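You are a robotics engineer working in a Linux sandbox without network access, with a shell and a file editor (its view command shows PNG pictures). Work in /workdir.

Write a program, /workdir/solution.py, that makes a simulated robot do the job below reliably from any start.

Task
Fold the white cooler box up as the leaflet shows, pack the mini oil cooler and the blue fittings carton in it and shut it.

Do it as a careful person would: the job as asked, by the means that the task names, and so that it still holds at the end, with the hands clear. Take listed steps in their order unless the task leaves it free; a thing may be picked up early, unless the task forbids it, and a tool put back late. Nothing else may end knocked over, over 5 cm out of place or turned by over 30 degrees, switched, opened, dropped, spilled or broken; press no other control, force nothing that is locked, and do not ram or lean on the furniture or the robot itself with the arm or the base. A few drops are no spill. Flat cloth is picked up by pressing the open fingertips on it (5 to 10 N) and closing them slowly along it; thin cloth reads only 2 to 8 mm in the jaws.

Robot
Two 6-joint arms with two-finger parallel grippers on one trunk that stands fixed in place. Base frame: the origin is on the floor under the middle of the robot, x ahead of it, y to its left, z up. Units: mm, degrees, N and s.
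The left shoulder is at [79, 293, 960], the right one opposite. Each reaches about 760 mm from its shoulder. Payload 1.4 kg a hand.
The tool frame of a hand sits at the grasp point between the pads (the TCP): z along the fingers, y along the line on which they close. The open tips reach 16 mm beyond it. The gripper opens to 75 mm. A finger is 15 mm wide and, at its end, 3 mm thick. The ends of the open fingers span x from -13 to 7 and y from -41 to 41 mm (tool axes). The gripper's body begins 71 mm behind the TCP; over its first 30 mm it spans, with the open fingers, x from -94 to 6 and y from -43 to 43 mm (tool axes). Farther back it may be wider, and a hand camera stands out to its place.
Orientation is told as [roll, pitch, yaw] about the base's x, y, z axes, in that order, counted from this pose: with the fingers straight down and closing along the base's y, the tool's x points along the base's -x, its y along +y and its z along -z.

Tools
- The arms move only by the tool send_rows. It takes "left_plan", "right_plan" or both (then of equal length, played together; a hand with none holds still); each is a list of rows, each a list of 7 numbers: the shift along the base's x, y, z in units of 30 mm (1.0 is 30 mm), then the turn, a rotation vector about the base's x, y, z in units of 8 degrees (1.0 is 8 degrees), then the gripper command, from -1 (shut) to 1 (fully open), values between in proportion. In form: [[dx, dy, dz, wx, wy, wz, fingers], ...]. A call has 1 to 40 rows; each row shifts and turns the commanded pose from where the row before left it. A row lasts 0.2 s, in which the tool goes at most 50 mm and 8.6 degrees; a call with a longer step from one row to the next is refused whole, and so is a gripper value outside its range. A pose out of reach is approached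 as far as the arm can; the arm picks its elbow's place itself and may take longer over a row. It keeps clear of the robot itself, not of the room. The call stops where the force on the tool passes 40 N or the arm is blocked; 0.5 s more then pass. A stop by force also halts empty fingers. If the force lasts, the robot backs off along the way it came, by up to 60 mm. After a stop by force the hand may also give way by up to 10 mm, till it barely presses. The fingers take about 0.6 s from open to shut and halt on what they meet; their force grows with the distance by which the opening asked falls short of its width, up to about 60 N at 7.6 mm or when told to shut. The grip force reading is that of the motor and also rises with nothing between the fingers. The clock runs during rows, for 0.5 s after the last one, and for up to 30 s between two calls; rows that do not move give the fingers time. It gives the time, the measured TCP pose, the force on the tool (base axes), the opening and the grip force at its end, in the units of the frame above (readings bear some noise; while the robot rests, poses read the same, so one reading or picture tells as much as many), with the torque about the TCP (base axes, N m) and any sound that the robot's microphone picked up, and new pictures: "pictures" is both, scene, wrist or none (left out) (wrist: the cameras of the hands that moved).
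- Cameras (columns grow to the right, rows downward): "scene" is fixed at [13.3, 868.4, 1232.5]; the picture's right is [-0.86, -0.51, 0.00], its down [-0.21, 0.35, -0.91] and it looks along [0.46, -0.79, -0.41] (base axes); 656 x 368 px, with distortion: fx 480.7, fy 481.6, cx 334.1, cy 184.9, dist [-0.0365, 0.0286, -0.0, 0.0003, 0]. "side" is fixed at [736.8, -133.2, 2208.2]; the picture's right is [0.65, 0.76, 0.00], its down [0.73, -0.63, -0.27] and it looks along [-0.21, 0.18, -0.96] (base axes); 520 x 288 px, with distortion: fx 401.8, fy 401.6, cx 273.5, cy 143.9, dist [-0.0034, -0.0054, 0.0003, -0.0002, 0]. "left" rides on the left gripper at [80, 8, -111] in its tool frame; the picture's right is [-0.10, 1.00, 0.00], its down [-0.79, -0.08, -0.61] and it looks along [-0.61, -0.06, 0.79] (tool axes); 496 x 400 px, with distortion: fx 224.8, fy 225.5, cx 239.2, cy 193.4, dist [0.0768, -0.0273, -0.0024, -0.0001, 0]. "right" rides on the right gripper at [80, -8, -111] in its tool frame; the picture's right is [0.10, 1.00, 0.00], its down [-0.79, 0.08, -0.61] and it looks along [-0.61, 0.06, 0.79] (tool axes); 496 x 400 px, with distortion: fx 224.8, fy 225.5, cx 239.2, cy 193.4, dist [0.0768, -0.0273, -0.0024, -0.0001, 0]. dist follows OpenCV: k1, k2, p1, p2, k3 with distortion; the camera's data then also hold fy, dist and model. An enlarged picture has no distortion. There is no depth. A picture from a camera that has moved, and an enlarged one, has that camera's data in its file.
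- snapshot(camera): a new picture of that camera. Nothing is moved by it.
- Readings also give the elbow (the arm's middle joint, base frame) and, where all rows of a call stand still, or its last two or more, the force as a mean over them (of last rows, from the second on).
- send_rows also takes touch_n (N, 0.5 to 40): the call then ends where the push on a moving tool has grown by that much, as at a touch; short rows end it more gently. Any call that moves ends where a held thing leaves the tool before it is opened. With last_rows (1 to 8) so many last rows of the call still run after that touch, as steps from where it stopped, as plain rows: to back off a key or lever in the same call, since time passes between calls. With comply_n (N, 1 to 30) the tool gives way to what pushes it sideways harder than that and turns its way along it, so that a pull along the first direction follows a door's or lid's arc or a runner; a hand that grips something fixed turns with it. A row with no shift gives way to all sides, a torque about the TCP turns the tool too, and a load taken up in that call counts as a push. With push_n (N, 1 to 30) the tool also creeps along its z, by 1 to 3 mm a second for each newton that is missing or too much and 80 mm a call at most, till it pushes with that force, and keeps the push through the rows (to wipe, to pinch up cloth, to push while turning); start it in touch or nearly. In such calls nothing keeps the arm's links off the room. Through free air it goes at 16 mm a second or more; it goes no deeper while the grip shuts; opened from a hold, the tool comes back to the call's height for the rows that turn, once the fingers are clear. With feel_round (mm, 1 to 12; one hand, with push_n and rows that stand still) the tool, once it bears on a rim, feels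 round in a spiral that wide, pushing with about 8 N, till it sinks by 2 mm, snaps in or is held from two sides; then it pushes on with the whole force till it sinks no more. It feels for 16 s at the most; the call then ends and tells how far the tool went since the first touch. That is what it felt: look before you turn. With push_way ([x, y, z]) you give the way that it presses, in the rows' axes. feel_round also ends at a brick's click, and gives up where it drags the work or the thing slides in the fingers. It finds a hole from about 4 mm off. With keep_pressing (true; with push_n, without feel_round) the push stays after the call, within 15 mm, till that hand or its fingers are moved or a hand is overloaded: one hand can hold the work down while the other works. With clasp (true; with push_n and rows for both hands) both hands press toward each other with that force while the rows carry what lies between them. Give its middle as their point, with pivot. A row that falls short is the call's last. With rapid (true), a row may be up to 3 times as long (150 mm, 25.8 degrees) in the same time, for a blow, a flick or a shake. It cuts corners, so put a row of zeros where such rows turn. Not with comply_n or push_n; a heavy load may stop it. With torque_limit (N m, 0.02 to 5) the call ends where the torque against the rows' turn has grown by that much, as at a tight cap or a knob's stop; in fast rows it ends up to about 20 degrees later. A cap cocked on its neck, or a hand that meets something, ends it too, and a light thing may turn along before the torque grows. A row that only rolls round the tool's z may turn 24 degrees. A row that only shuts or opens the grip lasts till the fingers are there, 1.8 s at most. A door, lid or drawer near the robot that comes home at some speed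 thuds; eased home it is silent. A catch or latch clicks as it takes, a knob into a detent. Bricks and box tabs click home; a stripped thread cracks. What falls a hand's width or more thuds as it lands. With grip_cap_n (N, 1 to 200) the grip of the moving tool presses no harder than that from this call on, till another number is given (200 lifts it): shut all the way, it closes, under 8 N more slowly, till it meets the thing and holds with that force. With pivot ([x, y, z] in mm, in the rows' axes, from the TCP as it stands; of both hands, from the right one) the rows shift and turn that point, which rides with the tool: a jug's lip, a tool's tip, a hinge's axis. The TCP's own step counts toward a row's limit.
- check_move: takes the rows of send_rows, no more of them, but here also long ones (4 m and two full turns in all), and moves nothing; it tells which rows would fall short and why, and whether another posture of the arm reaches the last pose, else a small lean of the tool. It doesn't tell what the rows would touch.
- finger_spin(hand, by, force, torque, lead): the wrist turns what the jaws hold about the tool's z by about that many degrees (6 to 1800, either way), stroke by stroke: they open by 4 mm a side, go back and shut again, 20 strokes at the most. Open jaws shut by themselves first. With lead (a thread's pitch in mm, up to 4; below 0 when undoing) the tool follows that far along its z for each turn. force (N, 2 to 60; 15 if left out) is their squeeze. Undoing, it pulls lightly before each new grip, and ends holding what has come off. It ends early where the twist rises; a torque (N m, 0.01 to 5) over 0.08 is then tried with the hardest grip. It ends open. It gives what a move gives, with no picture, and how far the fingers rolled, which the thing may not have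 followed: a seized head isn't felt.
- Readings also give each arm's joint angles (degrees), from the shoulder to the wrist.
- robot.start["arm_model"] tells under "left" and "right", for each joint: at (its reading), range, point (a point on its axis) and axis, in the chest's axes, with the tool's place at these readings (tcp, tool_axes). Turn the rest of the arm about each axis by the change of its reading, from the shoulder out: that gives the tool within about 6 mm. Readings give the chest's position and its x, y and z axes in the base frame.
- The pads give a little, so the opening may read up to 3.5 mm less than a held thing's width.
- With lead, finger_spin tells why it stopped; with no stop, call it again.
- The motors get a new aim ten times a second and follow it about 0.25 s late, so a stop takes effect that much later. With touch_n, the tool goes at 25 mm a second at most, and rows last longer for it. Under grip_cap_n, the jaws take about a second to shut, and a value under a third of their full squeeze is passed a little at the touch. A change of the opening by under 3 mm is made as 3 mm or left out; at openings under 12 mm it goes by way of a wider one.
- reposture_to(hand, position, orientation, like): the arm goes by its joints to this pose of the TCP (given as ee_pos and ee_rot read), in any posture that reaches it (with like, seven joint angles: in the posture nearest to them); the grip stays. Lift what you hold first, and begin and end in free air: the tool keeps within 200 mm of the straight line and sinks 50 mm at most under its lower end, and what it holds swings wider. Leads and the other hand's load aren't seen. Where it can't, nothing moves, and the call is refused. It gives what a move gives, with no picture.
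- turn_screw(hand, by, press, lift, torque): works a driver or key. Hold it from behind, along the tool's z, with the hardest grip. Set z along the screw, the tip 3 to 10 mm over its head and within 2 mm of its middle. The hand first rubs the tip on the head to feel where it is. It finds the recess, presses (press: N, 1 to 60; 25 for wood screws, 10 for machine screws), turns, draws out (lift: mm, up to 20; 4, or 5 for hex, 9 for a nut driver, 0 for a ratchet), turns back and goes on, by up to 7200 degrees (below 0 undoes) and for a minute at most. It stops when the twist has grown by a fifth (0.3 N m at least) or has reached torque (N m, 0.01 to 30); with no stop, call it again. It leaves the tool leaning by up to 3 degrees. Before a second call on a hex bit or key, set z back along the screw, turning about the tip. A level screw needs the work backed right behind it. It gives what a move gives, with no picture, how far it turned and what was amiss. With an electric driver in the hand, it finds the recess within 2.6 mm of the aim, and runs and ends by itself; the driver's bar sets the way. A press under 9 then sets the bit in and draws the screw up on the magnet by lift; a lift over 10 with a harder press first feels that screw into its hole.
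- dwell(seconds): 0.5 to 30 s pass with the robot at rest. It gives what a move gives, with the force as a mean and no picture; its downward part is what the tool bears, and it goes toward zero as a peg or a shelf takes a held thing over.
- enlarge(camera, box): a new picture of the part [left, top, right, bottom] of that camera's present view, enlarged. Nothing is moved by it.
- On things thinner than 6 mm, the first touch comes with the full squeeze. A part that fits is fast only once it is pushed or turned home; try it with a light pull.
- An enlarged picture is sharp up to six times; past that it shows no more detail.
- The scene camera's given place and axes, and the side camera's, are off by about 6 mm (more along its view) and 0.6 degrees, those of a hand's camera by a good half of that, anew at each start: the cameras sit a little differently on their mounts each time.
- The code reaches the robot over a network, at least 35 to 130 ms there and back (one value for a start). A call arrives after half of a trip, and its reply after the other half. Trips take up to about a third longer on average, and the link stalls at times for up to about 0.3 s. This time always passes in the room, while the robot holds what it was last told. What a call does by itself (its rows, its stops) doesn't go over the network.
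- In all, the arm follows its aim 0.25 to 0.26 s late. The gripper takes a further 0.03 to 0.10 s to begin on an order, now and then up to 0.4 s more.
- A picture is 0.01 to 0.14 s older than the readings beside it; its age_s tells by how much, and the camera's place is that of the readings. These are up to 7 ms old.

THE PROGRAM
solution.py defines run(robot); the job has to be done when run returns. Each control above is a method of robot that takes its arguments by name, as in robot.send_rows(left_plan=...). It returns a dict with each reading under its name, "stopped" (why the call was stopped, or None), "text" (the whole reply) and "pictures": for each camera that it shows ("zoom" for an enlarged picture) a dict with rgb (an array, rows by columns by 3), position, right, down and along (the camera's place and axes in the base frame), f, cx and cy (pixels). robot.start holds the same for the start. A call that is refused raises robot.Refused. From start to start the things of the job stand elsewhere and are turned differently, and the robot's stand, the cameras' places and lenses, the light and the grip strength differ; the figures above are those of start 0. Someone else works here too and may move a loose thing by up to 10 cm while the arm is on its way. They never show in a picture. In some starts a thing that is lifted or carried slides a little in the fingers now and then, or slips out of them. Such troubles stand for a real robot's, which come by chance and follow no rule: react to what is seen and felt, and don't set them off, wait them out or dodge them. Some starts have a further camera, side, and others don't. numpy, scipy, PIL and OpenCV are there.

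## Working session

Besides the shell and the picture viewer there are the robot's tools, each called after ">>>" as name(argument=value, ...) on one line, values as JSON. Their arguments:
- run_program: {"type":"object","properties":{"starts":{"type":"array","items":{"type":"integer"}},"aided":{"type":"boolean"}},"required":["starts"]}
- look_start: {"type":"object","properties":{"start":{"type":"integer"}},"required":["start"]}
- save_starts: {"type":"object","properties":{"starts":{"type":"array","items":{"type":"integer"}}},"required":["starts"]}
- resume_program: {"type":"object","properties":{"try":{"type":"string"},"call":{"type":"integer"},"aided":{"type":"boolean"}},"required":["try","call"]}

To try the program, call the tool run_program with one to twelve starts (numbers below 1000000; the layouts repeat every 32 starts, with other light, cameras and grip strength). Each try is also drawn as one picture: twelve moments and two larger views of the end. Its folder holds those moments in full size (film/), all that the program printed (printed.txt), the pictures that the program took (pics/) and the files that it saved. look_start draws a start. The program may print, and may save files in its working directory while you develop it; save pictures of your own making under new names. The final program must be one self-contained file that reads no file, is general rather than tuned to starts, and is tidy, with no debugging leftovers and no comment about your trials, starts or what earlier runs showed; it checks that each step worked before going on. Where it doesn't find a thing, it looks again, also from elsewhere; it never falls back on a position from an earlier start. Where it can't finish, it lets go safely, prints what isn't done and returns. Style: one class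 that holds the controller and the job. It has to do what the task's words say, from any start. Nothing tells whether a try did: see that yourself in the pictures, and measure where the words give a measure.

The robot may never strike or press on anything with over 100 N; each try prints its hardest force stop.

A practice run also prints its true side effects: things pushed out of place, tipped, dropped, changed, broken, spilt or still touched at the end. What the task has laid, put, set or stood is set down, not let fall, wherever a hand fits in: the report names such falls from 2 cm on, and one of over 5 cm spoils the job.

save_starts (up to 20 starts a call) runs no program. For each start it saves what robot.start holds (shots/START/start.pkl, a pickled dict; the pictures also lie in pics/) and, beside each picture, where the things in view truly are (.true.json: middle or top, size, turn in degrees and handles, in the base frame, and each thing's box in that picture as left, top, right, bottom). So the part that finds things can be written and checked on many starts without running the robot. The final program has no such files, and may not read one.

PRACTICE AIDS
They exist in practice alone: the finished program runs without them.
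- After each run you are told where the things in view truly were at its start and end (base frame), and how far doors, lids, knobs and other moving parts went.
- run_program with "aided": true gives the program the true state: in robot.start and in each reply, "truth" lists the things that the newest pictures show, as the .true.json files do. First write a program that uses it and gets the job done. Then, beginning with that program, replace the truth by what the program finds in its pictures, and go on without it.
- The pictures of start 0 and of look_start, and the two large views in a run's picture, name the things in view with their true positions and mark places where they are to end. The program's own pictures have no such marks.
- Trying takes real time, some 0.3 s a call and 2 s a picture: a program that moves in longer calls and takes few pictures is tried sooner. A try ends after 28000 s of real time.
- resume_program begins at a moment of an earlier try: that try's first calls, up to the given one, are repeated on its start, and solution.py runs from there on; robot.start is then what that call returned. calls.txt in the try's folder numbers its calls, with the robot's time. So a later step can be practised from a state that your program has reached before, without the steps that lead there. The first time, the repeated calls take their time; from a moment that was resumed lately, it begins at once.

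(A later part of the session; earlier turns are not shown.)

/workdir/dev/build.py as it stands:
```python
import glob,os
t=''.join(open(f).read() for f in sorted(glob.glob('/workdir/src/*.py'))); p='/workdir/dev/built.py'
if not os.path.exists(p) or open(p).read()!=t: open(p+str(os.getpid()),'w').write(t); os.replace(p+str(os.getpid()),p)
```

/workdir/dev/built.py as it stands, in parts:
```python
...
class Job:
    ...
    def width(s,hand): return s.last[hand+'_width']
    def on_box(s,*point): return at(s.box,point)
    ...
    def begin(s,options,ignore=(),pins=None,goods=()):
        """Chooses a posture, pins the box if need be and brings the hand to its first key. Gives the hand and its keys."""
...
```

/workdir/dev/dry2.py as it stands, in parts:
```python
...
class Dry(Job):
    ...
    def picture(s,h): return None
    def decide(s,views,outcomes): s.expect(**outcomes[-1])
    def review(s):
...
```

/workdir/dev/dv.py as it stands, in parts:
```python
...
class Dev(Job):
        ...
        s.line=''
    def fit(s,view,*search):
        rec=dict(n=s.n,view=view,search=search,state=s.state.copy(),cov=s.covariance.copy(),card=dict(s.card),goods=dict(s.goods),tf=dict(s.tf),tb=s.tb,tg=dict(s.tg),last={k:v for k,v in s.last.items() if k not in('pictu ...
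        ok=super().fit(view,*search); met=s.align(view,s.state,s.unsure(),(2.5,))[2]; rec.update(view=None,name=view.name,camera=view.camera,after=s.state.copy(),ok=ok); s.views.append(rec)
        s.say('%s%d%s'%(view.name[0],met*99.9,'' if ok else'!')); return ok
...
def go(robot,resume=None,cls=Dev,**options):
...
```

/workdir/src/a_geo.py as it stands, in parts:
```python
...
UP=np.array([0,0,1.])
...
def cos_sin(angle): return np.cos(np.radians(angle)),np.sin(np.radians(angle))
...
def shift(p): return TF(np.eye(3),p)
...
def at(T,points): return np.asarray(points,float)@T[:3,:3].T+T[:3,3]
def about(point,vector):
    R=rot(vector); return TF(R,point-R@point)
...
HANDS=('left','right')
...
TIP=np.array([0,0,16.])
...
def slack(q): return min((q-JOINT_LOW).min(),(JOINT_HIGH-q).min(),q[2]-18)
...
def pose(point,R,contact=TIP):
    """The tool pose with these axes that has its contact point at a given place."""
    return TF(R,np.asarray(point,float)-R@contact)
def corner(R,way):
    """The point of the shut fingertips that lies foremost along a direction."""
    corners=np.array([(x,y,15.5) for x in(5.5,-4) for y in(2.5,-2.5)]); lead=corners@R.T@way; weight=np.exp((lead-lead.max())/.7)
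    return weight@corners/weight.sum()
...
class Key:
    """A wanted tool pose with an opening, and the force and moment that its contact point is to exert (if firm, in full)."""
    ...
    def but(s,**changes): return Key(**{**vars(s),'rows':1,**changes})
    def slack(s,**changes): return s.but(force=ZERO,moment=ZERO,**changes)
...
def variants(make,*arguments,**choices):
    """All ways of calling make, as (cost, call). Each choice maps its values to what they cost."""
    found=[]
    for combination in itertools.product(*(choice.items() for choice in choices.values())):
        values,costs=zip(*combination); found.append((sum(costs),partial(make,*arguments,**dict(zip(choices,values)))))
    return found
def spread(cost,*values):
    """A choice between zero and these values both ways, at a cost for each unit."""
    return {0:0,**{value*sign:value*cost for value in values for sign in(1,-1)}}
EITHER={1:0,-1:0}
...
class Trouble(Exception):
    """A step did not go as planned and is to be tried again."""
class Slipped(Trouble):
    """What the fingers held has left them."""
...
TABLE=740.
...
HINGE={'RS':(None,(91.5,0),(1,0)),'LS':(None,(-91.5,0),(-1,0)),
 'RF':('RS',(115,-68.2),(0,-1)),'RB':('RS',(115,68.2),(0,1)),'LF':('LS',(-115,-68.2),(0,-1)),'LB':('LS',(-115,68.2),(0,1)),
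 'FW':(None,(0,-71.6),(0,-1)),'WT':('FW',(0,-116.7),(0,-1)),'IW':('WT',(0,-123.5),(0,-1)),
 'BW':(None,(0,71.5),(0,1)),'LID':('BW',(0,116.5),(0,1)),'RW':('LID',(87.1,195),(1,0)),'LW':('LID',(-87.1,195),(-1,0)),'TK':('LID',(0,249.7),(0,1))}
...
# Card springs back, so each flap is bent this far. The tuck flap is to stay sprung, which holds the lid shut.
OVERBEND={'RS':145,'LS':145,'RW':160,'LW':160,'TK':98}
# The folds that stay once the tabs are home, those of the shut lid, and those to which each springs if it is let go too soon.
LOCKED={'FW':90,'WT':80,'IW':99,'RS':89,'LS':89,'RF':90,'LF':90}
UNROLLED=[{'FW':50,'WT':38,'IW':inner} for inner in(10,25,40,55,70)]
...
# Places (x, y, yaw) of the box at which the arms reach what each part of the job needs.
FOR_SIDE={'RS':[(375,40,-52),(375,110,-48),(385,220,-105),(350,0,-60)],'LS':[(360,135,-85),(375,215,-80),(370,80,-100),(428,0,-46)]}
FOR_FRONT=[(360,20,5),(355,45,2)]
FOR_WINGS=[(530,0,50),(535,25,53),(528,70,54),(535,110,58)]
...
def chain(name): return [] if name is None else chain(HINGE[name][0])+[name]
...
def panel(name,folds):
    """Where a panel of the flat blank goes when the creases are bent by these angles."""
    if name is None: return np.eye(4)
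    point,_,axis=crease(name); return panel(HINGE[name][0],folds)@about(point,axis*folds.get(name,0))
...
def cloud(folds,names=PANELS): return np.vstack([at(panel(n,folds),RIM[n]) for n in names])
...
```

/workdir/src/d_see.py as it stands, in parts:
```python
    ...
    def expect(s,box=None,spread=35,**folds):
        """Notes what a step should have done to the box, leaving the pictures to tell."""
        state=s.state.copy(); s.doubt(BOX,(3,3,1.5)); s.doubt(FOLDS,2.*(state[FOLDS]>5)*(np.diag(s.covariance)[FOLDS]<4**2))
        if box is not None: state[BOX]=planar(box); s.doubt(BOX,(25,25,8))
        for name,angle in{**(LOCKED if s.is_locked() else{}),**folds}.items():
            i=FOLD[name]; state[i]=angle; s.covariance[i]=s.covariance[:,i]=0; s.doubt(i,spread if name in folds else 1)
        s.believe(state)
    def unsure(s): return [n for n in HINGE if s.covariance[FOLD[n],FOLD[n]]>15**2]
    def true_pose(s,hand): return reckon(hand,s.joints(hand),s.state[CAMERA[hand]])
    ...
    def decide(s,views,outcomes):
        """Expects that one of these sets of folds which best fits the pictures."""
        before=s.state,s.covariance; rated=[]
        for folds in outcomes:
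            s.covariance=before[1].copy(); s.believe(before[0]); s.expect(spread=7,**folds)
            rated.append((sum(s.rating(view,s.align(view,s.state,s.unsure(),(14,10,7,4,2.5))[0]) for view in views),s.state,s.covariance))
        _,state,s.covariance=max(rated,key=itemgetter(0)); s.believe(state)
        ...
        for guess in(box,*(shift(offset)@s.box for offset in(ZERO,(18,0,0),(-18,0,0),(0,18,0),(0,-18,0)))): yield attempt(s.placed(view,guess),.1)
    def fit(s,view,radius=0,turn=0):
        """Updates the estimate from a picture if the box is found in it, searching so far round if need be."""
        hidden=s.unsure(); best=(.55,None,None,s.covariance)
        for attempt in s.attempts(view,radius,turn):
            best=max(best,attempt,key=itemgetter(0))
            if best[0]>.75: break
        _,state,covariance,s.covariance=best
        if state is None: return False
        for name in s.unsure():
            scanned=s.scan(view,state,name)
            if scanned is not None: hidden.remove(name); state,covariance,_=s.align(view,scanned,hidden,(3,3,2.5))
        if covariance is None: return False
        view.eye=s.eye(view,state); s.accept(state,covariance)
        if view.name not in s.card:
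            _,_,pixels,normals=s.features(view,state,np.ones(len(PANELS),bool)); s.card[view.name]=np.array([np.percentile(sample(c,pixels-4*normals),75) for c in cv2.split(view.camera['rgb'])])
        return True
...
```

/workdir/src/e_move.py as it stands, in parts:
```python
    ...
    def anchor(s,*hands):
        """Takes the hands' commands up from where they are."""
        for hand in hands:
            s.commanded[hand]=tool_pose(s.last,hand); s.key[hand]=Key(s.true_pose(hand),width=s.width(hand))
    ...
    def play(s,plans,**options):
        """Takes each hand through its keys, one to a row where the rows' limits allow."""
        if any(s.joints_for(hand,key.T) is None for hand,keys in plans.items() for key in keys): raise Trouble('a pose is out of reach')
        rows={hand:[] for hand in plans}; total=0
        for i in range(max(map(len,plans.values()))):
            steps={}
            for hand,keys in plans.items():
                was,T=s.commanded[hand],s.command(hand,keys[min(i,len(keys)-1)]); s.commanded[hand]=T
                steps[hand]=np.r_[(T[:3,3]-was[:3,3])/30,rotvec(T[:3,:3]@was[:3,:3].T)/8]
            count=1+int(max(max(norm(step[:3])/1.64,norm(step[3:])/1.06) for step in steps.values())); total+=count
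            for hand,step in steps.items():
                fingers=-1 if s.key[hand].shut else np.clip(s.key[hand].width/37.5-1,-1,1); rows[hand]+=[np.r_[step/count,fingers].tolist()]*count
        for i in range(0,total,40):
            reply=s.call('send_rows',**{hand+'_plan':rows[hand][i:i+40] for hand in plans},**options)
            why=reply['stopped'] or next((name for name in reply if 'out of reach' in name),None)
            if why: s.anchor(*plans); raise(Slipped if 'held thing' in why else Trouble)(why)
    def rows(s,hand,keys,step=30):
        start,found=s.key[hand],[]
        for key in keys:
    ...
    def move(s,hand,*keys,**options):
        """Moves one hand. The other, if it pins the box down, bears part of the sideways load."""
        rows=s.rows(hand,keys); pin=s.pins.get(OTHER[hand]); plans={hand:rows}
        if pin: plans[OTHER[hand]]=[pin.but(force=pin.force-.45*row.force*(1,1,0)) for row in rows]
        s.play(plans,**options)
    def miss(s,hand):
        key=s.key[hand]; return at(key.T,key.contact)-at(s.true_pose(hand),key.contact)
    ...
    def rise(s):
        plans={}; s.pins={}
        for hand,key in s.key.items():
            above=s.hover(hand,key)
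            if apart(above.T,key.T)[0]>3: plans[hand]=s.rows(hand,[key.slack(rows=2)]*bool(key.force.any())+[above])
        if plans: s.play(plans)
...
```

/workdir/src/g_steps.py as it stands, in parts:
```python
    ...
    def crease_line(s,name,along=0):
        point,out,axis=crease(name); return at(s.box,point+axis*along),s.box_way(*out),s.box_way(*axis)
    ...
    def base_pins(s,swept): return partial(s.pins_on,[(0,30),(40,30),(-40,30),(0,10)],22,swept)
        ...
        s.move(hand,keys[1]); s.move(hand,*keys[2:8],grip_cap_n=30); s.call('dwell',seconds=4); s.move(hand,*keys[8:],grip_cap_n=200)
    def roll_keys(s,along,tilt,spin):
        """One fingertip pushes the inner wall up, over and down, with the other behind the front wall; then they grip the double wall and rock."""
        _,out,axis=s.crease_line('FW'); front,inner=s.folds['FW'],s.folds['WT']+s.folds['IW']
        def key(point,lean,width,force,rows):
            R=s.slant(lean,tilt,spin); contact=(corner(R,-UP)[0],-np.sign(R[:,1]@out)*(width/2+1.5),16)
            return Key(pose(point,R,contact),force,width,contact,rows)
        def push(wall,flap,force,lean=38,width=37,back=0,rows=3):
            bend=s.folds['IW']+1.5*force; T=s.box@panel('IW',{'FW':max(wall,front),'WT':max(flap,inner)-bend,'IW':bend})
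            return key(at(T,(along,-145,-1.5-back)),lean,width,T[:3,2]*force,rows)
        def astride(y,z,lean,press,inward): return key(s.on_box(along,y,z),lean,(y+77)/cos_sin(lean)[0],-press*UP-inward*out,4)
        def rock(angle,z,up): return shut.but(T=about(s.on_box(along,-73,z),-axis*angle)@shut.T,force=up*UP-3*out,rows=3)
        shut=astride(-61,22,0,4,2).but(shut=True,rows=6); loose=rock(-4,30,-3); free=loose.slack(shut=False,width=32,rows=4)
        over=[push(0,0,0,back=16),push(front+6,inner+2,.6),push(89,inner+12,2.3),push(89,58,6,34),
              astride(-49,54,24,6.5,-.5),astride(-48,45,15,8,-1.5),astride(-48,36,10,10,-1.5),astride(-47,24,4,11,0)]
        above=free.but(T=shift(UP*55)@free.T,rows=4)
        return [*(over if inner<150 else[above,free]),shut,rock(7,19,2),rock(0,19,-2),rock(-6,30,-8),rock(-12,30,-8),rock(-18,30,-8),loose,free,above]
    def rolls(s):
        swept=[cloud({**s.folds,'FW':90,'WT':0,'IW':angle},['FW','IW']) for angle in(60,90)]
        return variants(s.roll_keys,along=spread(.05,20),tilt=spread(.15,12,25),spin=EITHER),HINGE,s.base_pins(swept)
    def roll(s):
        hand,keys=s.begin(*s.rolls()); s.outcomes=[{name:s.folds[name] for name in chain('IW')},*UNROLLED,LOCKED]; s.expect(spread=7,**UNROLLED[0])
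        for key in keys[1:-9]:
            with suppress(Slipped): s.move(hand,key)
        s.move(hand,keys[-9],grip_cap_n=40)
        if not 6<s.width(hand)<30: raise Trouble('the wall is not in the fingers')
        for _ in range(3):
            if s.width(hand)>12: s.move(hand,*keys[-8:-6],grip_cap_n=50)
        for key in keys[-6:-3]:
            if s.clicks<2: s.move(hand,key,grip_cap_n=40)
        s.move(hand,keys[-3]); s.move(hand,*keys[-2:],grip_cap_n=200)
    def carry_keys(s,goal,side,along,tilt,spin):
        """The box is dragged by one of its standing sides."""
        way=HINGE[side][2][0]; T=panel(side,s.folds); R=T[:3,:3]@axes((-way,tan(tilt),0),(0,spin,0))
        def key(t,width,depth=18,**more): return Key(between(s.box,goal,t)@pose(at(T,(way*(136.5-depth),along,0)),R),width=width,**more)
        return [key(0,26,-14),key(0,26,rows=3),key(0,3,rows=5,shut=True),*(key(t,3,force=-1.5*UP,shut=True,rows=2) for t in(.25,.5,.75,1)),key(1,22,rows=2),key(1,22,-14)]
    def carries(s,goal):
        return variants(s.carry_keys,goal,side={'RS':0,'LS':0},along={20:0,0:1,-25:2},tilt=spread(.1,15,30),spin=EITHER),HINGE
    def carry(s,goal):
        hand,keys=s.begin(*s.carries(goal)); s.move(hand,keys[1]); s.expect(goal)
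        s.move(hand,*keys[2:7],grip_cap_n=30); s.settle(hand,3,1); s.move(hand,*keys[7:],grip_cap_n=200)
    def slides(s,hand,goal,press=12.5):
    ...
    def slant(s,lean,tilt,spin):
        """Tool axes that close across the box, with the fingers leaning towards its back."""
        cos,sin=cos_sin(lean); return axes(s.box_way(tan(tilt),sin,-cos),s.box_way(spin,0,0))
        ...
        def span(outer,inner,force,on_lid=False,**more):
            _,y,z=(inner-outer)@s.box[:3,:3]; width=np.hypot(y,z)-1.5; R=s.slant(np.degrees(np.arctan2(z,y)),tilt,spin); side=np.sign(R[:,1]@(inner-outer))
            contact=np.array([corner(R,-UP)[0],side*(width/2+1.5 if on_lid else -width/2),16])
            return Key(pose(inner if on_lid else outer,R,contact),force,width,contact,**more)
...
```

```bash
cd /workdir && python3 - <<'E'
import sys; sys.path.insert(0,'dev'); from ed import *
sub('src/a_geo.py',("OVERBEND={'RS':145,'LS':145,","OVERBEND={'RS':149,'LS':149,"),
 ("FOR_SIDE={'RS':[(375,40,-52),(375,110,-48),(385,220,-105),(350,0,-60)],'LS':[(360,135,-85),(375,215,-80),(370,80,-100),(428,0,-46)]}",
  "FOR_SIDE={'RS':[(365,30,-55),(355,75,-50),(380,215,-105),(355,-10,-62)],'LS':[(365,150,-90),(375,215,-80),(375,90,-102),(428,-20,-46)]}"),
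 ("FOR_FRONT=[(360,20,5),(355,45,2)]","FOR_FRONT=[(360,10,8),(352,35,9)]"))
span('src/g_steps.py','    def roll_keys(s,along,tilt,spin):','    def carry_keys(','''    def roll_keys(s,along,tilt,spin):
        """One fingertip pushes the inner wall up, over and down, with the other behind the front wall; then they grip the double wall and rock."""
        _,out,axis=s.crease_line('FW'); front,inner=s.folds['FW'],s.folds['WT']+s.folds['IW']
        def key(point,lean,width,force,rows):
            R=s.slant(lean,tilt,spin); contact=(corner(R,-UP)[0],-np.sign(R[:,1]@out)*(width/2+1.5),16)
            return Key(pose(point,R,contact),force,width,contact,rows)
        def push(wall,flap,force,lean=38,width=37,back=0,rows=3):
            bend=s.folds['IW']+1.5*force; T=s.box@panel('IW',{'FW':max(wall,front),'WT':max(flap,inner)-bend,'IW':bend})
            return key(at(T,(along,-145,-1.5-back)),lean,width,T[:3,2]*force,rows)
        def astride(y,z,lean,press,inward): return key(s.on_box(along,y,z),lean,(y+77)/cos_sin(lean)[0],-press*UP-inward*out,4)
        def rock(angle,z,up): return shut.but(T=about(s.on_box(along,-73,z),-axis*angle)@shut.T,force=up*UP-3*out,rows=3)
        shut=astride(-61,22,0,4,2).but(shut=True,rows=6); loose=rock(-4,30,-3); free=loose.slack(shut=False,width=32,rows=4)
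        over=[push(0,0,0,back=16),push(front+6,inner+2,.6),push(89,inner+12,2.3),push(89,58,6,34),push(74,50,.6),push(89,60,2,34),
              astride(-49,54,24,6.5,-.5),astride(-47,45,15,8,-1.5),astride(-46,36,10,11,-1.5),astride(-47,24,4,11,0)]
        above=free.but(T=shift(UP*55)@free.T,rows=4)
        return [*(over if inner<150 else[above,free]),shut,rock(7,19,2),rock(0,19,-2),rock(-6,30,-8),rock(-12,30,-8),rock(-18,30,-8),loose,free,above]
    def rolls(s):
        swept=[cloud({**s.folds,'FW':90,'WT':0,'IW':angle},['FW','IW']) for angle in(60,90)]
        return variants(s.roll_keys,along=spread(.05,20),tilt=spread(.15,12,25),spin=EITHER),HINGE,s.base_pins(swept)
    def press_over(s,hand,keys):
        """Brings the inner wall down. The ears may prop it up; they spring back if it is eased off."""
        def follow(keys):
            for key in keys:
                with suppress(Slipped): s.move(hand,key)
        follow(keys[1:4])
        for i in range(4):
            follow(keys[4 if i else 6:9])
            if s.miss(hand)[2]>-8: follow(keys[9:]); break
        if s.miss(hand)[2]<-8: raise Trouble('the inner wall does not go down')
    def roll(s):
        hand,keys=s.begin(*s.rolls()); s.outcomes=[{name:s.folds[name] for name in chain('IW')},*UNROLLED,LOCKED]; s.expect(spread=7,**UNROLLED[0])
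        if len(keys)>11: s.press_over(hand,keys[:-9])
        else: s.move(hand,keys[1])
        s.move(hand,keys[-9],grip_cap_n=40)
        if not 6<s.width(hand)<30: raise Trouble('the wall is not in the fingers')
        for _ in range(3):
            if s.width(hand)>12: s.move(hand,*keys[-8:-6],grip_cap_n=50)
        for key in keys[-6:-3]:
            if s.clicks<2: s.move(hand,key,grip_cap_n=40)
        s.move(hand,keys[-3]); s.move(hand,*keys[-2:],grip_cap_n=200)
''')
sub('src/e_move.py',("        for hand,key in s.key.items():\n            if hand==s.load and s.width(hand)>15:\n                with suppress(Trouble): s.move(hand,key.slack(T=shift(UP*(TABLE+6-at(key.T,TIP)[2]))@key.T,shut=True),touch_n=6)",
 "        for hand in sorted(HANDS,key=lambda hand:hand in s.pins):\n            key=s.key[hand]\n            if hand==s.load and s.width(hand)>15:\n                with suppress(Trouble): s.move(hand,key.slack(T=shift(UP*(TABLE+6-at(key.T,TIP)[2]))@key.T,shut=True),touch_n=6)"),
 ("            if why: s.anchor(*plans); raise(Slipped if 'held thing' in why else Trouble)(why)",
  "            if why: s.anchor(*plans)\n            if why and 'held thing' in why: s.load=None; raise Slipped(why)\n            if why: raise Trouble(why)"))
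sub('src/d_see.py',("        before=s.state,s.covariance; rated=[]\n","        s.expect(**outcomes[0])\n        for view in views: s.fit(view,60,15,scan=False)\n        before=s.state,s.covariance; rated=[]\n"),
 ("    def fit(s,view,radius=0,turn=0):","    def fit(s,view,radius=0,turn=0,scan=True):"),("        for name in s.unsure():\n            scanned","        for name in s.unsure()*scan:\n            scanned"))
sub('dev/dv.py',("    def fit(s,view,*search):","    def fit(s,view,*search,**more):"),("ok=super().fit(view,*search);","ok=super().fit(view,*search,**more);"))
E
python3 dev/build.py; grep -n "anchor" src/*.py | cut -c1-170
```

```text
src/c_head.py:8:        s.commanded,s.key,s.pins={},{},{}; s.lag={h:np.zeros(6) for h in HANDS}; s.trail=dict.fromkeys(HANDS,FRICTION); s.load=None; s.anchor(*HANDS)
src/e_move.py:4:    def anchor(s,*hands):
src/e_move.py:31:            if why: s.anchor(*plans)
```

```bash
cd /workdir && python3 - <<'E'
import sys; sys.path.insert(0,'dev'); from ed import *
sub('src/d_see.py',("s.expect(**outcomes[0])","s.expect(**outcomes[-1])"))
span('src/g_steps.py','    def press_over(s,hand,keys):','    def roll(s):','''    def press_over(s,hand,keys):
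        """Brings the inner wall down. The ears may prop it up; they spring back if it is eased off."""
        def reaches(*keys):
            for key in keys:
                with suppress(Slipped): s.move(hand,key)
            return at(s.true_pose(hand),key.contact)[2]<at(key.T,key.contact)[2]+8
        down=reaches(*keys[1:4],*keys[6:9]) or any(reaches(*keys[4:9]) for _ in range(3))
        if not(down and reaches(keys[9])): raise Trouble('the inner wall does not go down')
''')
E
python3 dev/build.py; cat > solution.py <<'E'
import sys; sys.path.insert(0,'/workdir/dev')
from dv import *
def run(robot): go(robot,stop=1400,rescue=False)
E
cd dev; OMP_NUM_THREADS=1 timeout 500 python3 dry2.py 1 2 5 7 | cut -c1-900
```

```text
1: >(355, 75, -50) >(428, -20, -46) >(355, 75, -50) shiftbl:R0 slide nipRS:R2 turnRS:R2 >(428, -20, -46) carry:R1 nipLS:R2 turnLS:R4 >(360, 10, 8) carry:L0 earRF:R0 earLF:R4 earLB:R0 earRB:L0 nipWT:R0 hoistWT:R4 roll:R1 NOROOM-shift['mini oil cooler'] dragmi:R3 shiftmi:R4 shiftbl:R0 >(530, 0, 50) carry:L3 nipRW:L0 turnRW:L6 nipLW:L0 turnLW:L2 nipTK:L6 turnTK:L3 >(410, 10, 10) carry:R0 liftTK:L2 push:L0 tuck:R1 stop:L0 | 280 calls 119 pics sim 669 cpu 68
2: >(380, 215, -105) >(375, 215, -80) shiftbl:R0 slide nipLS:L0 turnLS:L0 >(380, 215, -105) carry:L0 nipRS:L0 turnRS:L4 >(352, 35, 9) shiftmi:R4 shiftbl:R4 carry:R2 earRF:R0 earLF:R4 earLB:R0 earRB:L0 nipWT:R2 hoistWT:R4 roll:R1 shiftmi:R4 shiftbl:R4 >(528, 70, 54) carry:L1 nipRW:L0 turnRW:L6 nipLW:L0 turnLW:L1 nipTK:L3 turnTK:L3 >(410, 50, 10) carry:R0 liftTK:L2 push:L0 tuck:R1 stop:L0 | 291 calls 118 pics sim 680 cpu 63
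5: >(355, 75, -50) >(375, 90, -102) >(355, 75, -50) slide nipRS:R2 turnRS:R2 >(375, 90, -102) carry:L0 nipLS:L0 turnLS:L2 >(352, 35, 9) carry:R2 earRF:R0 earLF:R4 earLB:R0 earRB:L0 nipWT:R2 hoistWT:R6 roll:R1 shiftmi:R0 shiftbl:R0 >(528, 70, 54) carry:L1 nipRW:L0 turnRW:L7 nipLW:L0 turnLW:L1 nipTK:L3 turnTK:L5 >(410, 50, 10) carry:R0 liftTK:L2 push:L0 tuck:R1 stop:L0 | 263 calls 113 pics sim 637 cpu 58
7: >(355, 75, -50) >(365, 150, -90) slide nipLS:L0 turnLS:L2 >(380, 215, -105) carry:L0 nipRS:L0 turnRS:L2 >(352, 35, 9) shiftmi:R4 dragbl:R0 shiftbl:R4 carry:R2 earRF:R0 earLF:R4 earLB:R0 earRB:L0 nipWT:R2 hoistWT:R4 roll:R1 shiftmi:R4 shiftbl:R4 >(528, 70, 54) carry:L1 nipRW:L0 turnRW:L6 nipLW:L0 turnLW:L1 nipTK:L3 turnTK:L3 >(410, 50, 10) carry:R0 liftTK:L2 push:L0 tuck:R1 stop:L0 | 286 calls 118 pics sim 676 cpu 64
```

>>> run_program(starts=[1,2,5,7], aided=true)

```text
start 1: the program ran to its end; ended at 1103 s after 683 calls; force stops 0; side effects: none; picture: runs/075_start1/film.png
truly, at the start (base frame, mm): white cooler box middle [459.0, 56.0, 741.0], turned 17.0 degrees; mini oil cooler middle [700.0, -159.0, 753.0], turned -178.0 degrees; white cooler box inside top [459.0, 58.0, 743.0], turned 17.0 degrees; blue fittings carton middle [406.0, -182.0, 753.0], turned -140.0 degrees; white cooler box left back ear middle [323.0, 113.0, 741.0], turned to 0.0 degrees (shut 90.0, open 0.0); white cooler box left lid wing middle [307.0, 205.0, 741.0], turned to 0.0 degrees (shut 90.0, open 0.0); white cooler box left side middle [350.0, 24.0, 741.0], turned to 0.0 degrees (shut 90.0, open 0.0); white cooler box back wall middle [432.0, 147.0, 741.0], turned to -0.0 degrees (shut 90.0, open 0.0); white cooler box left front ear middle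 [378.0, -69.0, 741.0], turned to -0.0 degrees (shut 90.0, open 0.0); white cooler box lid middle [407.0, 232.0, 741.0], turned to 0.0 degrees (shut 90.0, open 0.0); white cooler box lid flap middle [383.0, 313.0, 741.0], turned to 0.0 degrees (shut 90.0, open 0.0); white cooler box inner wall middle [501.0, -83.0, 741.0], turned to 0.0 degrees (shut 90.0, open 0.0); white cooler box wall top middle [494.0, -59.0, 741.0], turned to -0.0 degrees (shut 90.0, open 0.0); white cooler box front wall middle [486.0, -34.0, 741.0], turned to -0.0 degrees (shut 90.0, open 0.0); white cooler box right back ear middle [542.0, 178.0, 741.0], turned to 0.0 degrees (shut 90.0, open 0.0); white cooler box right lid wing middle [506.0, 264.0, 741.0], turned to 0.0 degrees (shut 90.0, open 0.0)
truly, at the end (base frame, mm): white cooler box middle [405.0, 51.0, 741.0], turned 13.0 degrees; mini oil cooler middle [413.0, 79.0, 756.0], turned -164.0 degrees; white cooler box inside top [405.0, 52.0, 743.0], turned 13.0 degrees; blue fittings carton middle [459.0, 33.0, 756.0], turned -168.0 degrees; white cooler box left back ear middle [324.0, 102.0, 765.0], turned to 89.2 degrees (shut 90.0, open 0.0); white cooler box lid middle [403.0, 61.0, 803.0], turned to 79.8 degrees (shut 90.0, open 0.0); white cooler box back wall middle [388.0, 122.0, 764.0], turned to 85.8 degrees (shut 90.0, open 0.0); white cooler box left lid wing middle [321.0, 34.0, 787.0], turned to 96.2 degrees (shut 90.0, open 0.0); white cooler box left side middle [315.0, 29.0, 764.0], turned to 88.6 degrees (shut 90.0, open 0.0); white cooler box right back ear middle [454.0, 133.0, 765.0], turned to 89.2 degrees (shut 90.0, open 0.0); white cooler box left front ear middle [359.0, -31.0, 765.0], turned to 89.6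 degrees (shut 90.0, open 0.0); white cooler box lid flap middle [418.0, -6.0, 802.0], turned to 91.2 degrees (shut 90.0, open 0.0); white cooler box wall top middle [421.0, -16.0, 787.0], turned to 78.5 degrees (shut 90.0, open 0.0); white cooler box right lid wing middle [487.0, 74.0, 787.0], turned to 97.0 degrees (shut 90.0, open 0.0); white cooler box front wall middle [422.0, -19.0, 764.0], turned to 89.5 degrees (shut 90.0, open 0.0); white cooler box inner wall middle [420.0, -12.0, 766.0], turned to 100.4 degrees (shut 90.0, open 0.0)
truly, parts that move: white cooler box left back ear turns from 90 (shut) to 0 (open) degrees: 0 at the start, -12 to 151.2 on the way, 89.2 at the end; white cooler box left lid wing turns from 90 (shut) to 0 (open) degrees: 0 at the start, 0 to 165.3 on the way, 96.2 at the end; white cooler box left side turns from 90 (shut) to 0 (open) degrees: 0 at the start, 0 to 141.7 on the way, 88.6 at the end; white cooler box back wall turns from 90 (shut) to 0 (open) degrees: -0 at the start, -2.2 to 90.6 on the way, 85.8 at the end; white cooler box left front ear turns from 90 (shut) to 0 (open) degrees: -0 at the start, -11.7 to 151.5 on the way, 89.6 at the end; white cooler box lid turns from 90 (shut) to 0 (open) degrees: 0 at the start, -0.5 to 80.4 on the way, 79.8 at the end; white cooler box lid flap turns from 90 (shut) to 0 (open) degrees: 0 at the start, 0 to 110 on the way, 91.2 at the end; white cooler box inner wall turns from 90 (shut) to 0 (open) degrees: 0 at the start, 0 to 108.8 on the way, 100.4 at the end
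 DONE t1096 real 1873

start 2: the program ran to its end; ended at 945 s after 575 calls; force stops 0; side effects: none; picture: runs/075_start2/film.png
truly, at the start (base frame, mm): white cooler box middle [399.0, 226.0, 741.0], turned -40.0 degrees; mini oil cooler middle [420.0, -91.0, 753.0], turned 22.0 degrees; white cooler box inside top [400.0, 227.0, 743.0], turned -40.0 degrees; blue fittings carton middle [328.0, 9.0, 753.0], turned 11.0 degrees; white cooler box left side middle [312.0, 300.0, 741.0], turned to 0.0 degrees (shut 90.0, open 0.0); white cooler box left front ear middle [249.0, 226.0, 741.0], turned to -0.0 degrees (shut 90.0, open 0.0); white cooler box left back ear middle [372.0, 371.0, 741.0], turned to 0.0 degrees (shut 90.0, open 0.0); white cooler box front wall middle [337.0, 154.0, 741.0], turned to -0.0 degrees (shut 90.0, open 0.0); white cooler box wall top middle [321.0, 134.0, 741.0], turned to -0.0 degrees (shut 90.0, open 0.0); white cooler box inner wall middle [304.0, 115.0, 741.0], turned to 0.0 degrees (shut 90.0, open 0.0); white cooler box back wall middle [460.0, 297.0, 741.0], turned to -0.0 degrees (shut 90.0, open 0.0); white cooler box left lid wing middle [440.0, 435.0, 741.0], turned to 0.0 degrees (shut 90.0, open 0.0); white cooler box right side middle [485.0, 152.0, 741.0], turned to 0.0 degrees (shut 90.0, open 0.0); white cooler box right front ear middle [423.0, 78.0, 741.0], turned to -0.0 degrees (shut 90.0, open 0.0); white cooler box lid middle [517.0, 365.0, 741.0], turned to 0.0 degrees (shut 90.0, open 0.0); white cooler box right back ear middle [546.0, 223.0, 741.0], turned to 0.0 degrees (shut 90.0, open 0.0)
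truly, at the end (base frame, mm): white cooler box middle [414.0, 48.0, 741.0], turned 10.0 degrees; mini oil cooler middle [412.0, 75.0, 756.0], turned 8.0 degrees; white cooler box inside top [414.0, 50.0, 743.0], turned 10.0 degrees; blue fittings carton middle [398.0, 17.0, 756.0], turned 8.0 degrees; white cooler box back wall middle [402.0, 120.0, 764.0], turned to 87.4 degrees (shut 90.0, open 0.0); white cooler box lid middle [413.0, 55.0, 783.0], turned to 95.4 degrees (shut 90.0, open 0.0); white cooler box left lid wing middle [328.0, 39.0, 766.0], turned to 92.5 degrees (shut 90.0, open 0.0); white cooler box left side middle [324.0, 33.0, 764.0], turned to 89.7 degrees (shut 90.0, open 0.0); white cooler box right back ear middle [468.0, 126.0, 764.0], turned to 89.8 degrees (shut 90.0, open 0.0); white cooler box left front ear middle [364.0, -30.0, 764.0], turned to 89.6 degrees (shut 90.0, open 0.0); white cooler box wall top middle [426.0, -20.0, 787.0], turned to 78.8 degrees (shut 90.0, open 0.0); white cooler box front wall middle [426.0, -23.0, 764.0], turned to 89.5 degrees (shut 90.0, open 0.0); white cooler box inner wall middle [425.0, -16.0, 766.0], turned to 100.1 degrees (shut 90.0, open 0.0); white cooler box right lid wing middle [498.0, 67.0, 766.0], turned to 92.7 degrees (shut 90.0, open 0.0); white cooler box lid flap middle [424.0, -11.0, 762.0], turned to 84.2 degrees (shut 90.0, open 0.0); white cooler box right side middle [505.0, 63.0, 764.0], turned to 89.7 degrees (shut 90.0, open 0.0)
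truly, parts that move: white cooler box left side turns from 90 (shut) to 0 (open) degrees: 0 at the start, 0 to 141.6 on the way, 89.7 at the end; white cooler box left front ear turns from 90 (shut) to 0 (open) degrees: -0 at the start, -11.3 to 151.9 on the way, 89.6 at the end; white cooler box left back ear turns from 90 (shut) to 0 (open) degrees: 0 at the start, -11.6 to 151.8 on the way, 89.8 at the end; white cooler box front wall turns from 90 (shut) to 0 (open) degrees: -0 at the start, -0.4 to 91.1 on the way, 89.5 at the end; white cooler box wall top turns from 90 (shut) to 0 (open) degrees: -0 at the start, -0 to 97.7 on the way, 78.8 at the end; white cooler box inner wall turns from 90 (shut) to 0 (open) degrees: 0 at the start, 0 to 108.6 on the way, 100.1 at the end; white cooler box back wall turns from 90 (shut) to 0 (open) degrees: -0 at the start, -1.7 to 90.6 on the way, 87.4 at the end; white cooler box left lid wing turns from 90 (shut) to 0 (open) degrees: 0 at the start, -0.1 to 159.7 on the way, 92.5 at the end
 DONE t940 real 1592

start 5: the program ran to its end; ended at 931 s after 561 calls; force stops 0; side effects: none; picture: runs/075_start5/film.png
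truly, at the start (base frame, mm): white cooler box middle [435.0, 35.0, 741.0], turned 21.0 degrees; mini oil cooler middle [445.0, -208.0, 753.0], turned 168.0 degrees; white cooler box inside top [435.0, 37.0, 743.0], turned 21.0 degrees; blue fittings carton middle [324.0, -217.0, 753.0], turned -93.0 degrees; white cooler box left back ear middle [296.0, 83.0, 741.0], turned to 0.0 degrees (shut 90.0, open 0.0); white cooler box back wall middle [402.0, 124.0, 741.0], turned to -0.0 degrees (shut 90.0, open 0.0); white cooler box left lid wing middle [273.0, 173.0, 741.0], turned to 0.0 degrees (shut 90.0, open 0.0); white cooler box left side middle [329.0, -5.0, 741.0], turned to 0.0 degrees (shut 90.0, open 0.0); white cooler box lid middle [371.0, 207.0, 741.0], turned to 0.0 degrees (shut 90.0, open 0.0); white cooler box lid flap middle [341.0, 286.0, 741.0], turned to 0.0 degrees (shut 90.0, open 0.0); white cooler box left front ear middle [363.0, -95.0, 741.0], turned to -0.0 degrees (shut 90.0, open 0.0); white cooler box right back ear middle [509.0, 163.0, 741.0], turned to 0.0 degrees (shut 90.0, open 0.0); white cooler box right lid wing middle [467.0, 246.0, 741.0], turned to 0.0 degrees (shut 90.0, open 0.0); white cooler box front wall middle [469.0, -53.0, 741.0], turned to -0.0 degrees (shut 90.0, open 0.0); white cooler box right side middle [542.0, 76.0, 741.0], turned to 0.0 degrees (shut 90.0, open 0.0); white cooler box wall top middle [478.0, -77.0, 741.0], turned to -0.0 degrees (shut 90.0, open 0.0)
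truly, at the end (base frame, mm): white cooler box middle [412.0, 53.0, 741.0], turned 10.0 degrees; mini oil cooler middle [411.0, 78.0, 756.0], turned -170.0 degrees; white cooler box inside top [412.0, 54.0, 743.0], turned 10.0 degrees; blue fittings carton middle [397.0, 20.0, 756.0], turned -170.0 degrees; white cooler box left back ear middle [335.0, 109.0, 764.0], turned to 89.7 degrees (shut 90.0, open 0.0); white cooler box back wall middle [400.0, 124.0, 764.0], turned to 87.4 degrees (shut 90.0, open 0.0); white cooler box lid middle [411.0, 60.0, 783.0], turned to 95.4 degrees (shut 90.0, open 0.0); white cooler box left lid wing middle [326.0, 43.0, 766.0], turned to 92.4 degrees (shut 90.0, open 0.0); white cooler box left side middle [322.0, 37.0, 764.0], turned to 89.7 degrees (shut 90.0, open 0.0); white cooler box left front ear middle [361.0, -25.0, 764.0], turned to 89.6 degrees (shut 90.0, open 0.0); white cooler box wall top middle [424.0, -15.0, 787.0], turned to 79.5 degrees (shut 90.0, open 0.0); white cooler box front wall middle [424.0, -18.0, 764.0], turned to 89.5 degrees (shut 90.0, open 0.0); white cooler box inner wall middle [423.0, -11.0, 766.0], turned to 99.4 degrees (shut 90.0, open 0.0); white cooler box lid flap middle [422.0, -7.0, 762.0], turned to 84.2 degrees (shut 90.0, open 0.0); white cooler box right side middle [502.0, 68.0, 764.0], turned to 89.7 degrees (shut 90.0, open 0.0); white cooler box right front ear middle [486.0, -4.0, 764.0], turned to 89.6 degrees (shut 90.0, open 0.0)
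truly, parts that move: white cooler box left back ear turns from 90 (shut) to 0 (open) degrees: 0 at the start, -11.1 to 150.8 on the way, 89.7 at the end; white cooler box back wall turns from 90 (shut) to 0 (open) degrees: -0 at the start, -1.6 to 90.6 on the way, 87.4 at the end; white cooler box left lid wing turns from 90 (shut) to 0 (open) degrees: 0 at the start, 0 to 159.6 on the way, 92.4 at the end; white cooler box left side turns from 90 (shut) to 0 (open) degrees: 0 at the start, 0 to 141.3 on the way, 89.7 at the end; white cooler box lid turns from 90 (shut) to 0 (open) degrees: 0 at the start, -0.1 to 95.4 on the way, 95.4 at the end; white cooler box lid flap turns from 90 (shut) to 0 (open) degrees: 0 at the start, 0 to 97.3 on the way, 84.2 at the end; white cooler box left front ear turns from 90 (shut) to 0 (open) degrees: -0 at the start, -10.8 to 151.6 on the way, 89.6 at the end; white cooler box right back ear turns from 90 (shut) to 0 (open) degrees: 0 at the start, -11.3 to 151.5 on the way, 89.7 at the end
 DONE t927 real 1564

start 7: the program ran to its end; ended at 1021 s after 655 calls; force stops 0; side effects: none; picture: runs/075_start7/film.png
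truly, at the start (base frame, mm): white cooler box middle [361.0, 72.0, 741.0], turned -53.0 degrees; mini oil cooler middle [518.0, -102.0, 753.0], turned 15.0 degrees; white cooler box inside top [362.0, 73.0, 743.0], turned -53.0 degrees; blue fittings carton middle [274.0, -141.0, 753.0], turned 8.0 degrees; white cooler box left back ear middle [368.0, 219.0, 741.0], turned to 0.0 degrees (shut 90.0, open 0.0); white cooler box left side middle [293.0, 163.0, 741.0], turned to 0.0 degrees (shut 90.0, open 0.0); white cooler box back wall middle [437.0, 128.0, 741.0], turned to -0.0 degrees (shut 90.0, open 0.0); white cooler box left lid wing middle [448.0, 266.0, 741.0], turned to 0.0 degrees (shut 90.0, open 0.0); white cooler box lid middle [508.0, 181.0, 741.0], turned to 0.0 degrees (shut 90.0, open 0.0); white cooler box left front ear middle [215.0, 105.0, 741.0], turned to -0.0 degrees (shut 90.0, open 0.0); white cooler box front wall middle [285.0, 15.0, 741.0], turned to -0.0 degrees (shut 90.0, open 0.0); white cooler box wall top middle [265.0, 0.0, 741.0], turned to -0.0 degrees (shut 90.0, open 0.0); white cooler box right back ear middle [504.0, 36.0, 741.0], turned to 0.0 degrees (shut 90.0, open 0.0); white cooler box right side middle [429.0, -20.0, 741.0], turned to 0.0 degrees (shut 90.0, open 0.0); white cooler box inner wall middle [244.0, -15.0, 741.0], turned to 0.0 degrees (shut 90.0, open 0.0); white cooler box right lid wing middle [572.0, 100.0, 741.0], turned to 0.0 degrees (shut 90.0, open 0.0)
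truly, at the end (base frame, mm): white cooler box middle [521.0, 13.0, 741.0], turned 52.0 degrees; mini oil cooler middle [505.0, 36.0, 756.0], turned 53.0 degrees; white cooler box inside top [520.0, 14.0, 743.0], turned 52.0 degrees; blue fittings carton middle [528.0, -22.0, 756.0], turned 52.0 degrees; white cooler box left side middle [464.0, -60.0, 764.0], turned to 88.4 degrees (shut 90.0, open 0.0); white cooler box left back ear middle [425.0, 3.0, 765.0], turned to 87.1 degrees (shut 90.0, open 0.0); white cooler box left front ear middle [536.0, -79.0, 765.0], turned to 89.9 degrees (shut 90.0, open 0.0); white cooler box wall top middle [575.0, -30.0, 787.0], turned to 78.9 degrees (shut 90.0, open 0.0); white cooler box inner wall middle [572.0, -27.0, 766.0], turned to 100.0 degrees (shut 90.0, open 0.0); white cooler box front wall middle [578.0, -32.0, 764.0], turned to 89.5 degrees (shut 90.0, open 0.0); white cooler box back wall middle [447.0, 71.0, 741.0], turned to 0.0 degrees (shut 90.0, open 0.0); white cooler box right back ear middle [508.0, 108.0, 765.0], turned to 87.1 degrees (shut 90.0, open 0.0); white cooler box left lid wing middle [322.0, 60.0, 758.0], turned to 94.8 degrees (shut 90.0, open 0.0); white cooler box right front ear middle [614.0, 20.0, 765.0], turned to 89.6 degrees (shut 90.0, open 0.0); white cooler box right side middle [578.0, 85.0, 764.0], turned to 88.6 degrees (shut 90.0, open 0.0); white cooler box lid middle [377.0, 126.0, 742.0], turned to 0.0 degrees (shut 90.0, open 0.0)
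truly, parts that move: white cooler box left back ear turns from 90 (shut) to 0 (open) degrees: 0 at the start, -11.3 to 151.6 on the way, 87.1 at the end; white cooler box left side turns from 90 (shut) to 0 (open) degrees: 0 at the start, 0 to 141.4 on the way, 88.4 at the end; white cooler box back wall turns from 90 (shut) to 0 (open) degrees: -0 at the start, -3.1 to 0.7 on the way, 0 at the end; white cooler box left lid wing turns from 90 (shut) to 0 (open) degrees: 0 at the start, -0.1 to 161.4 on the way, 94.8 at the end; white cooler box lid turns from 90 (shut) to 0 (open) degrees: 0 at the start, -0.2 to 2.5 on the way, 0 at the end; white cooler box left front ear turns from 90 (shut) to 0 (open) degrees: -0 at the start, -11 to 151.4 on the way, 89.9 at the end; white cooler box front wall turns from 90 (shut) to 0 (open) degrees: -0 at the start, -0.3 to 92.7 on the way, 89.5 at the end; white cooler box wall top turns from 90 (shut) to 0 (open) degrees: -0 at the start, -0 to 97.5 on the way, 78.9 at the end
 UNFINISHED Unfinished('fold the flap TK') t1021 real 1678
```

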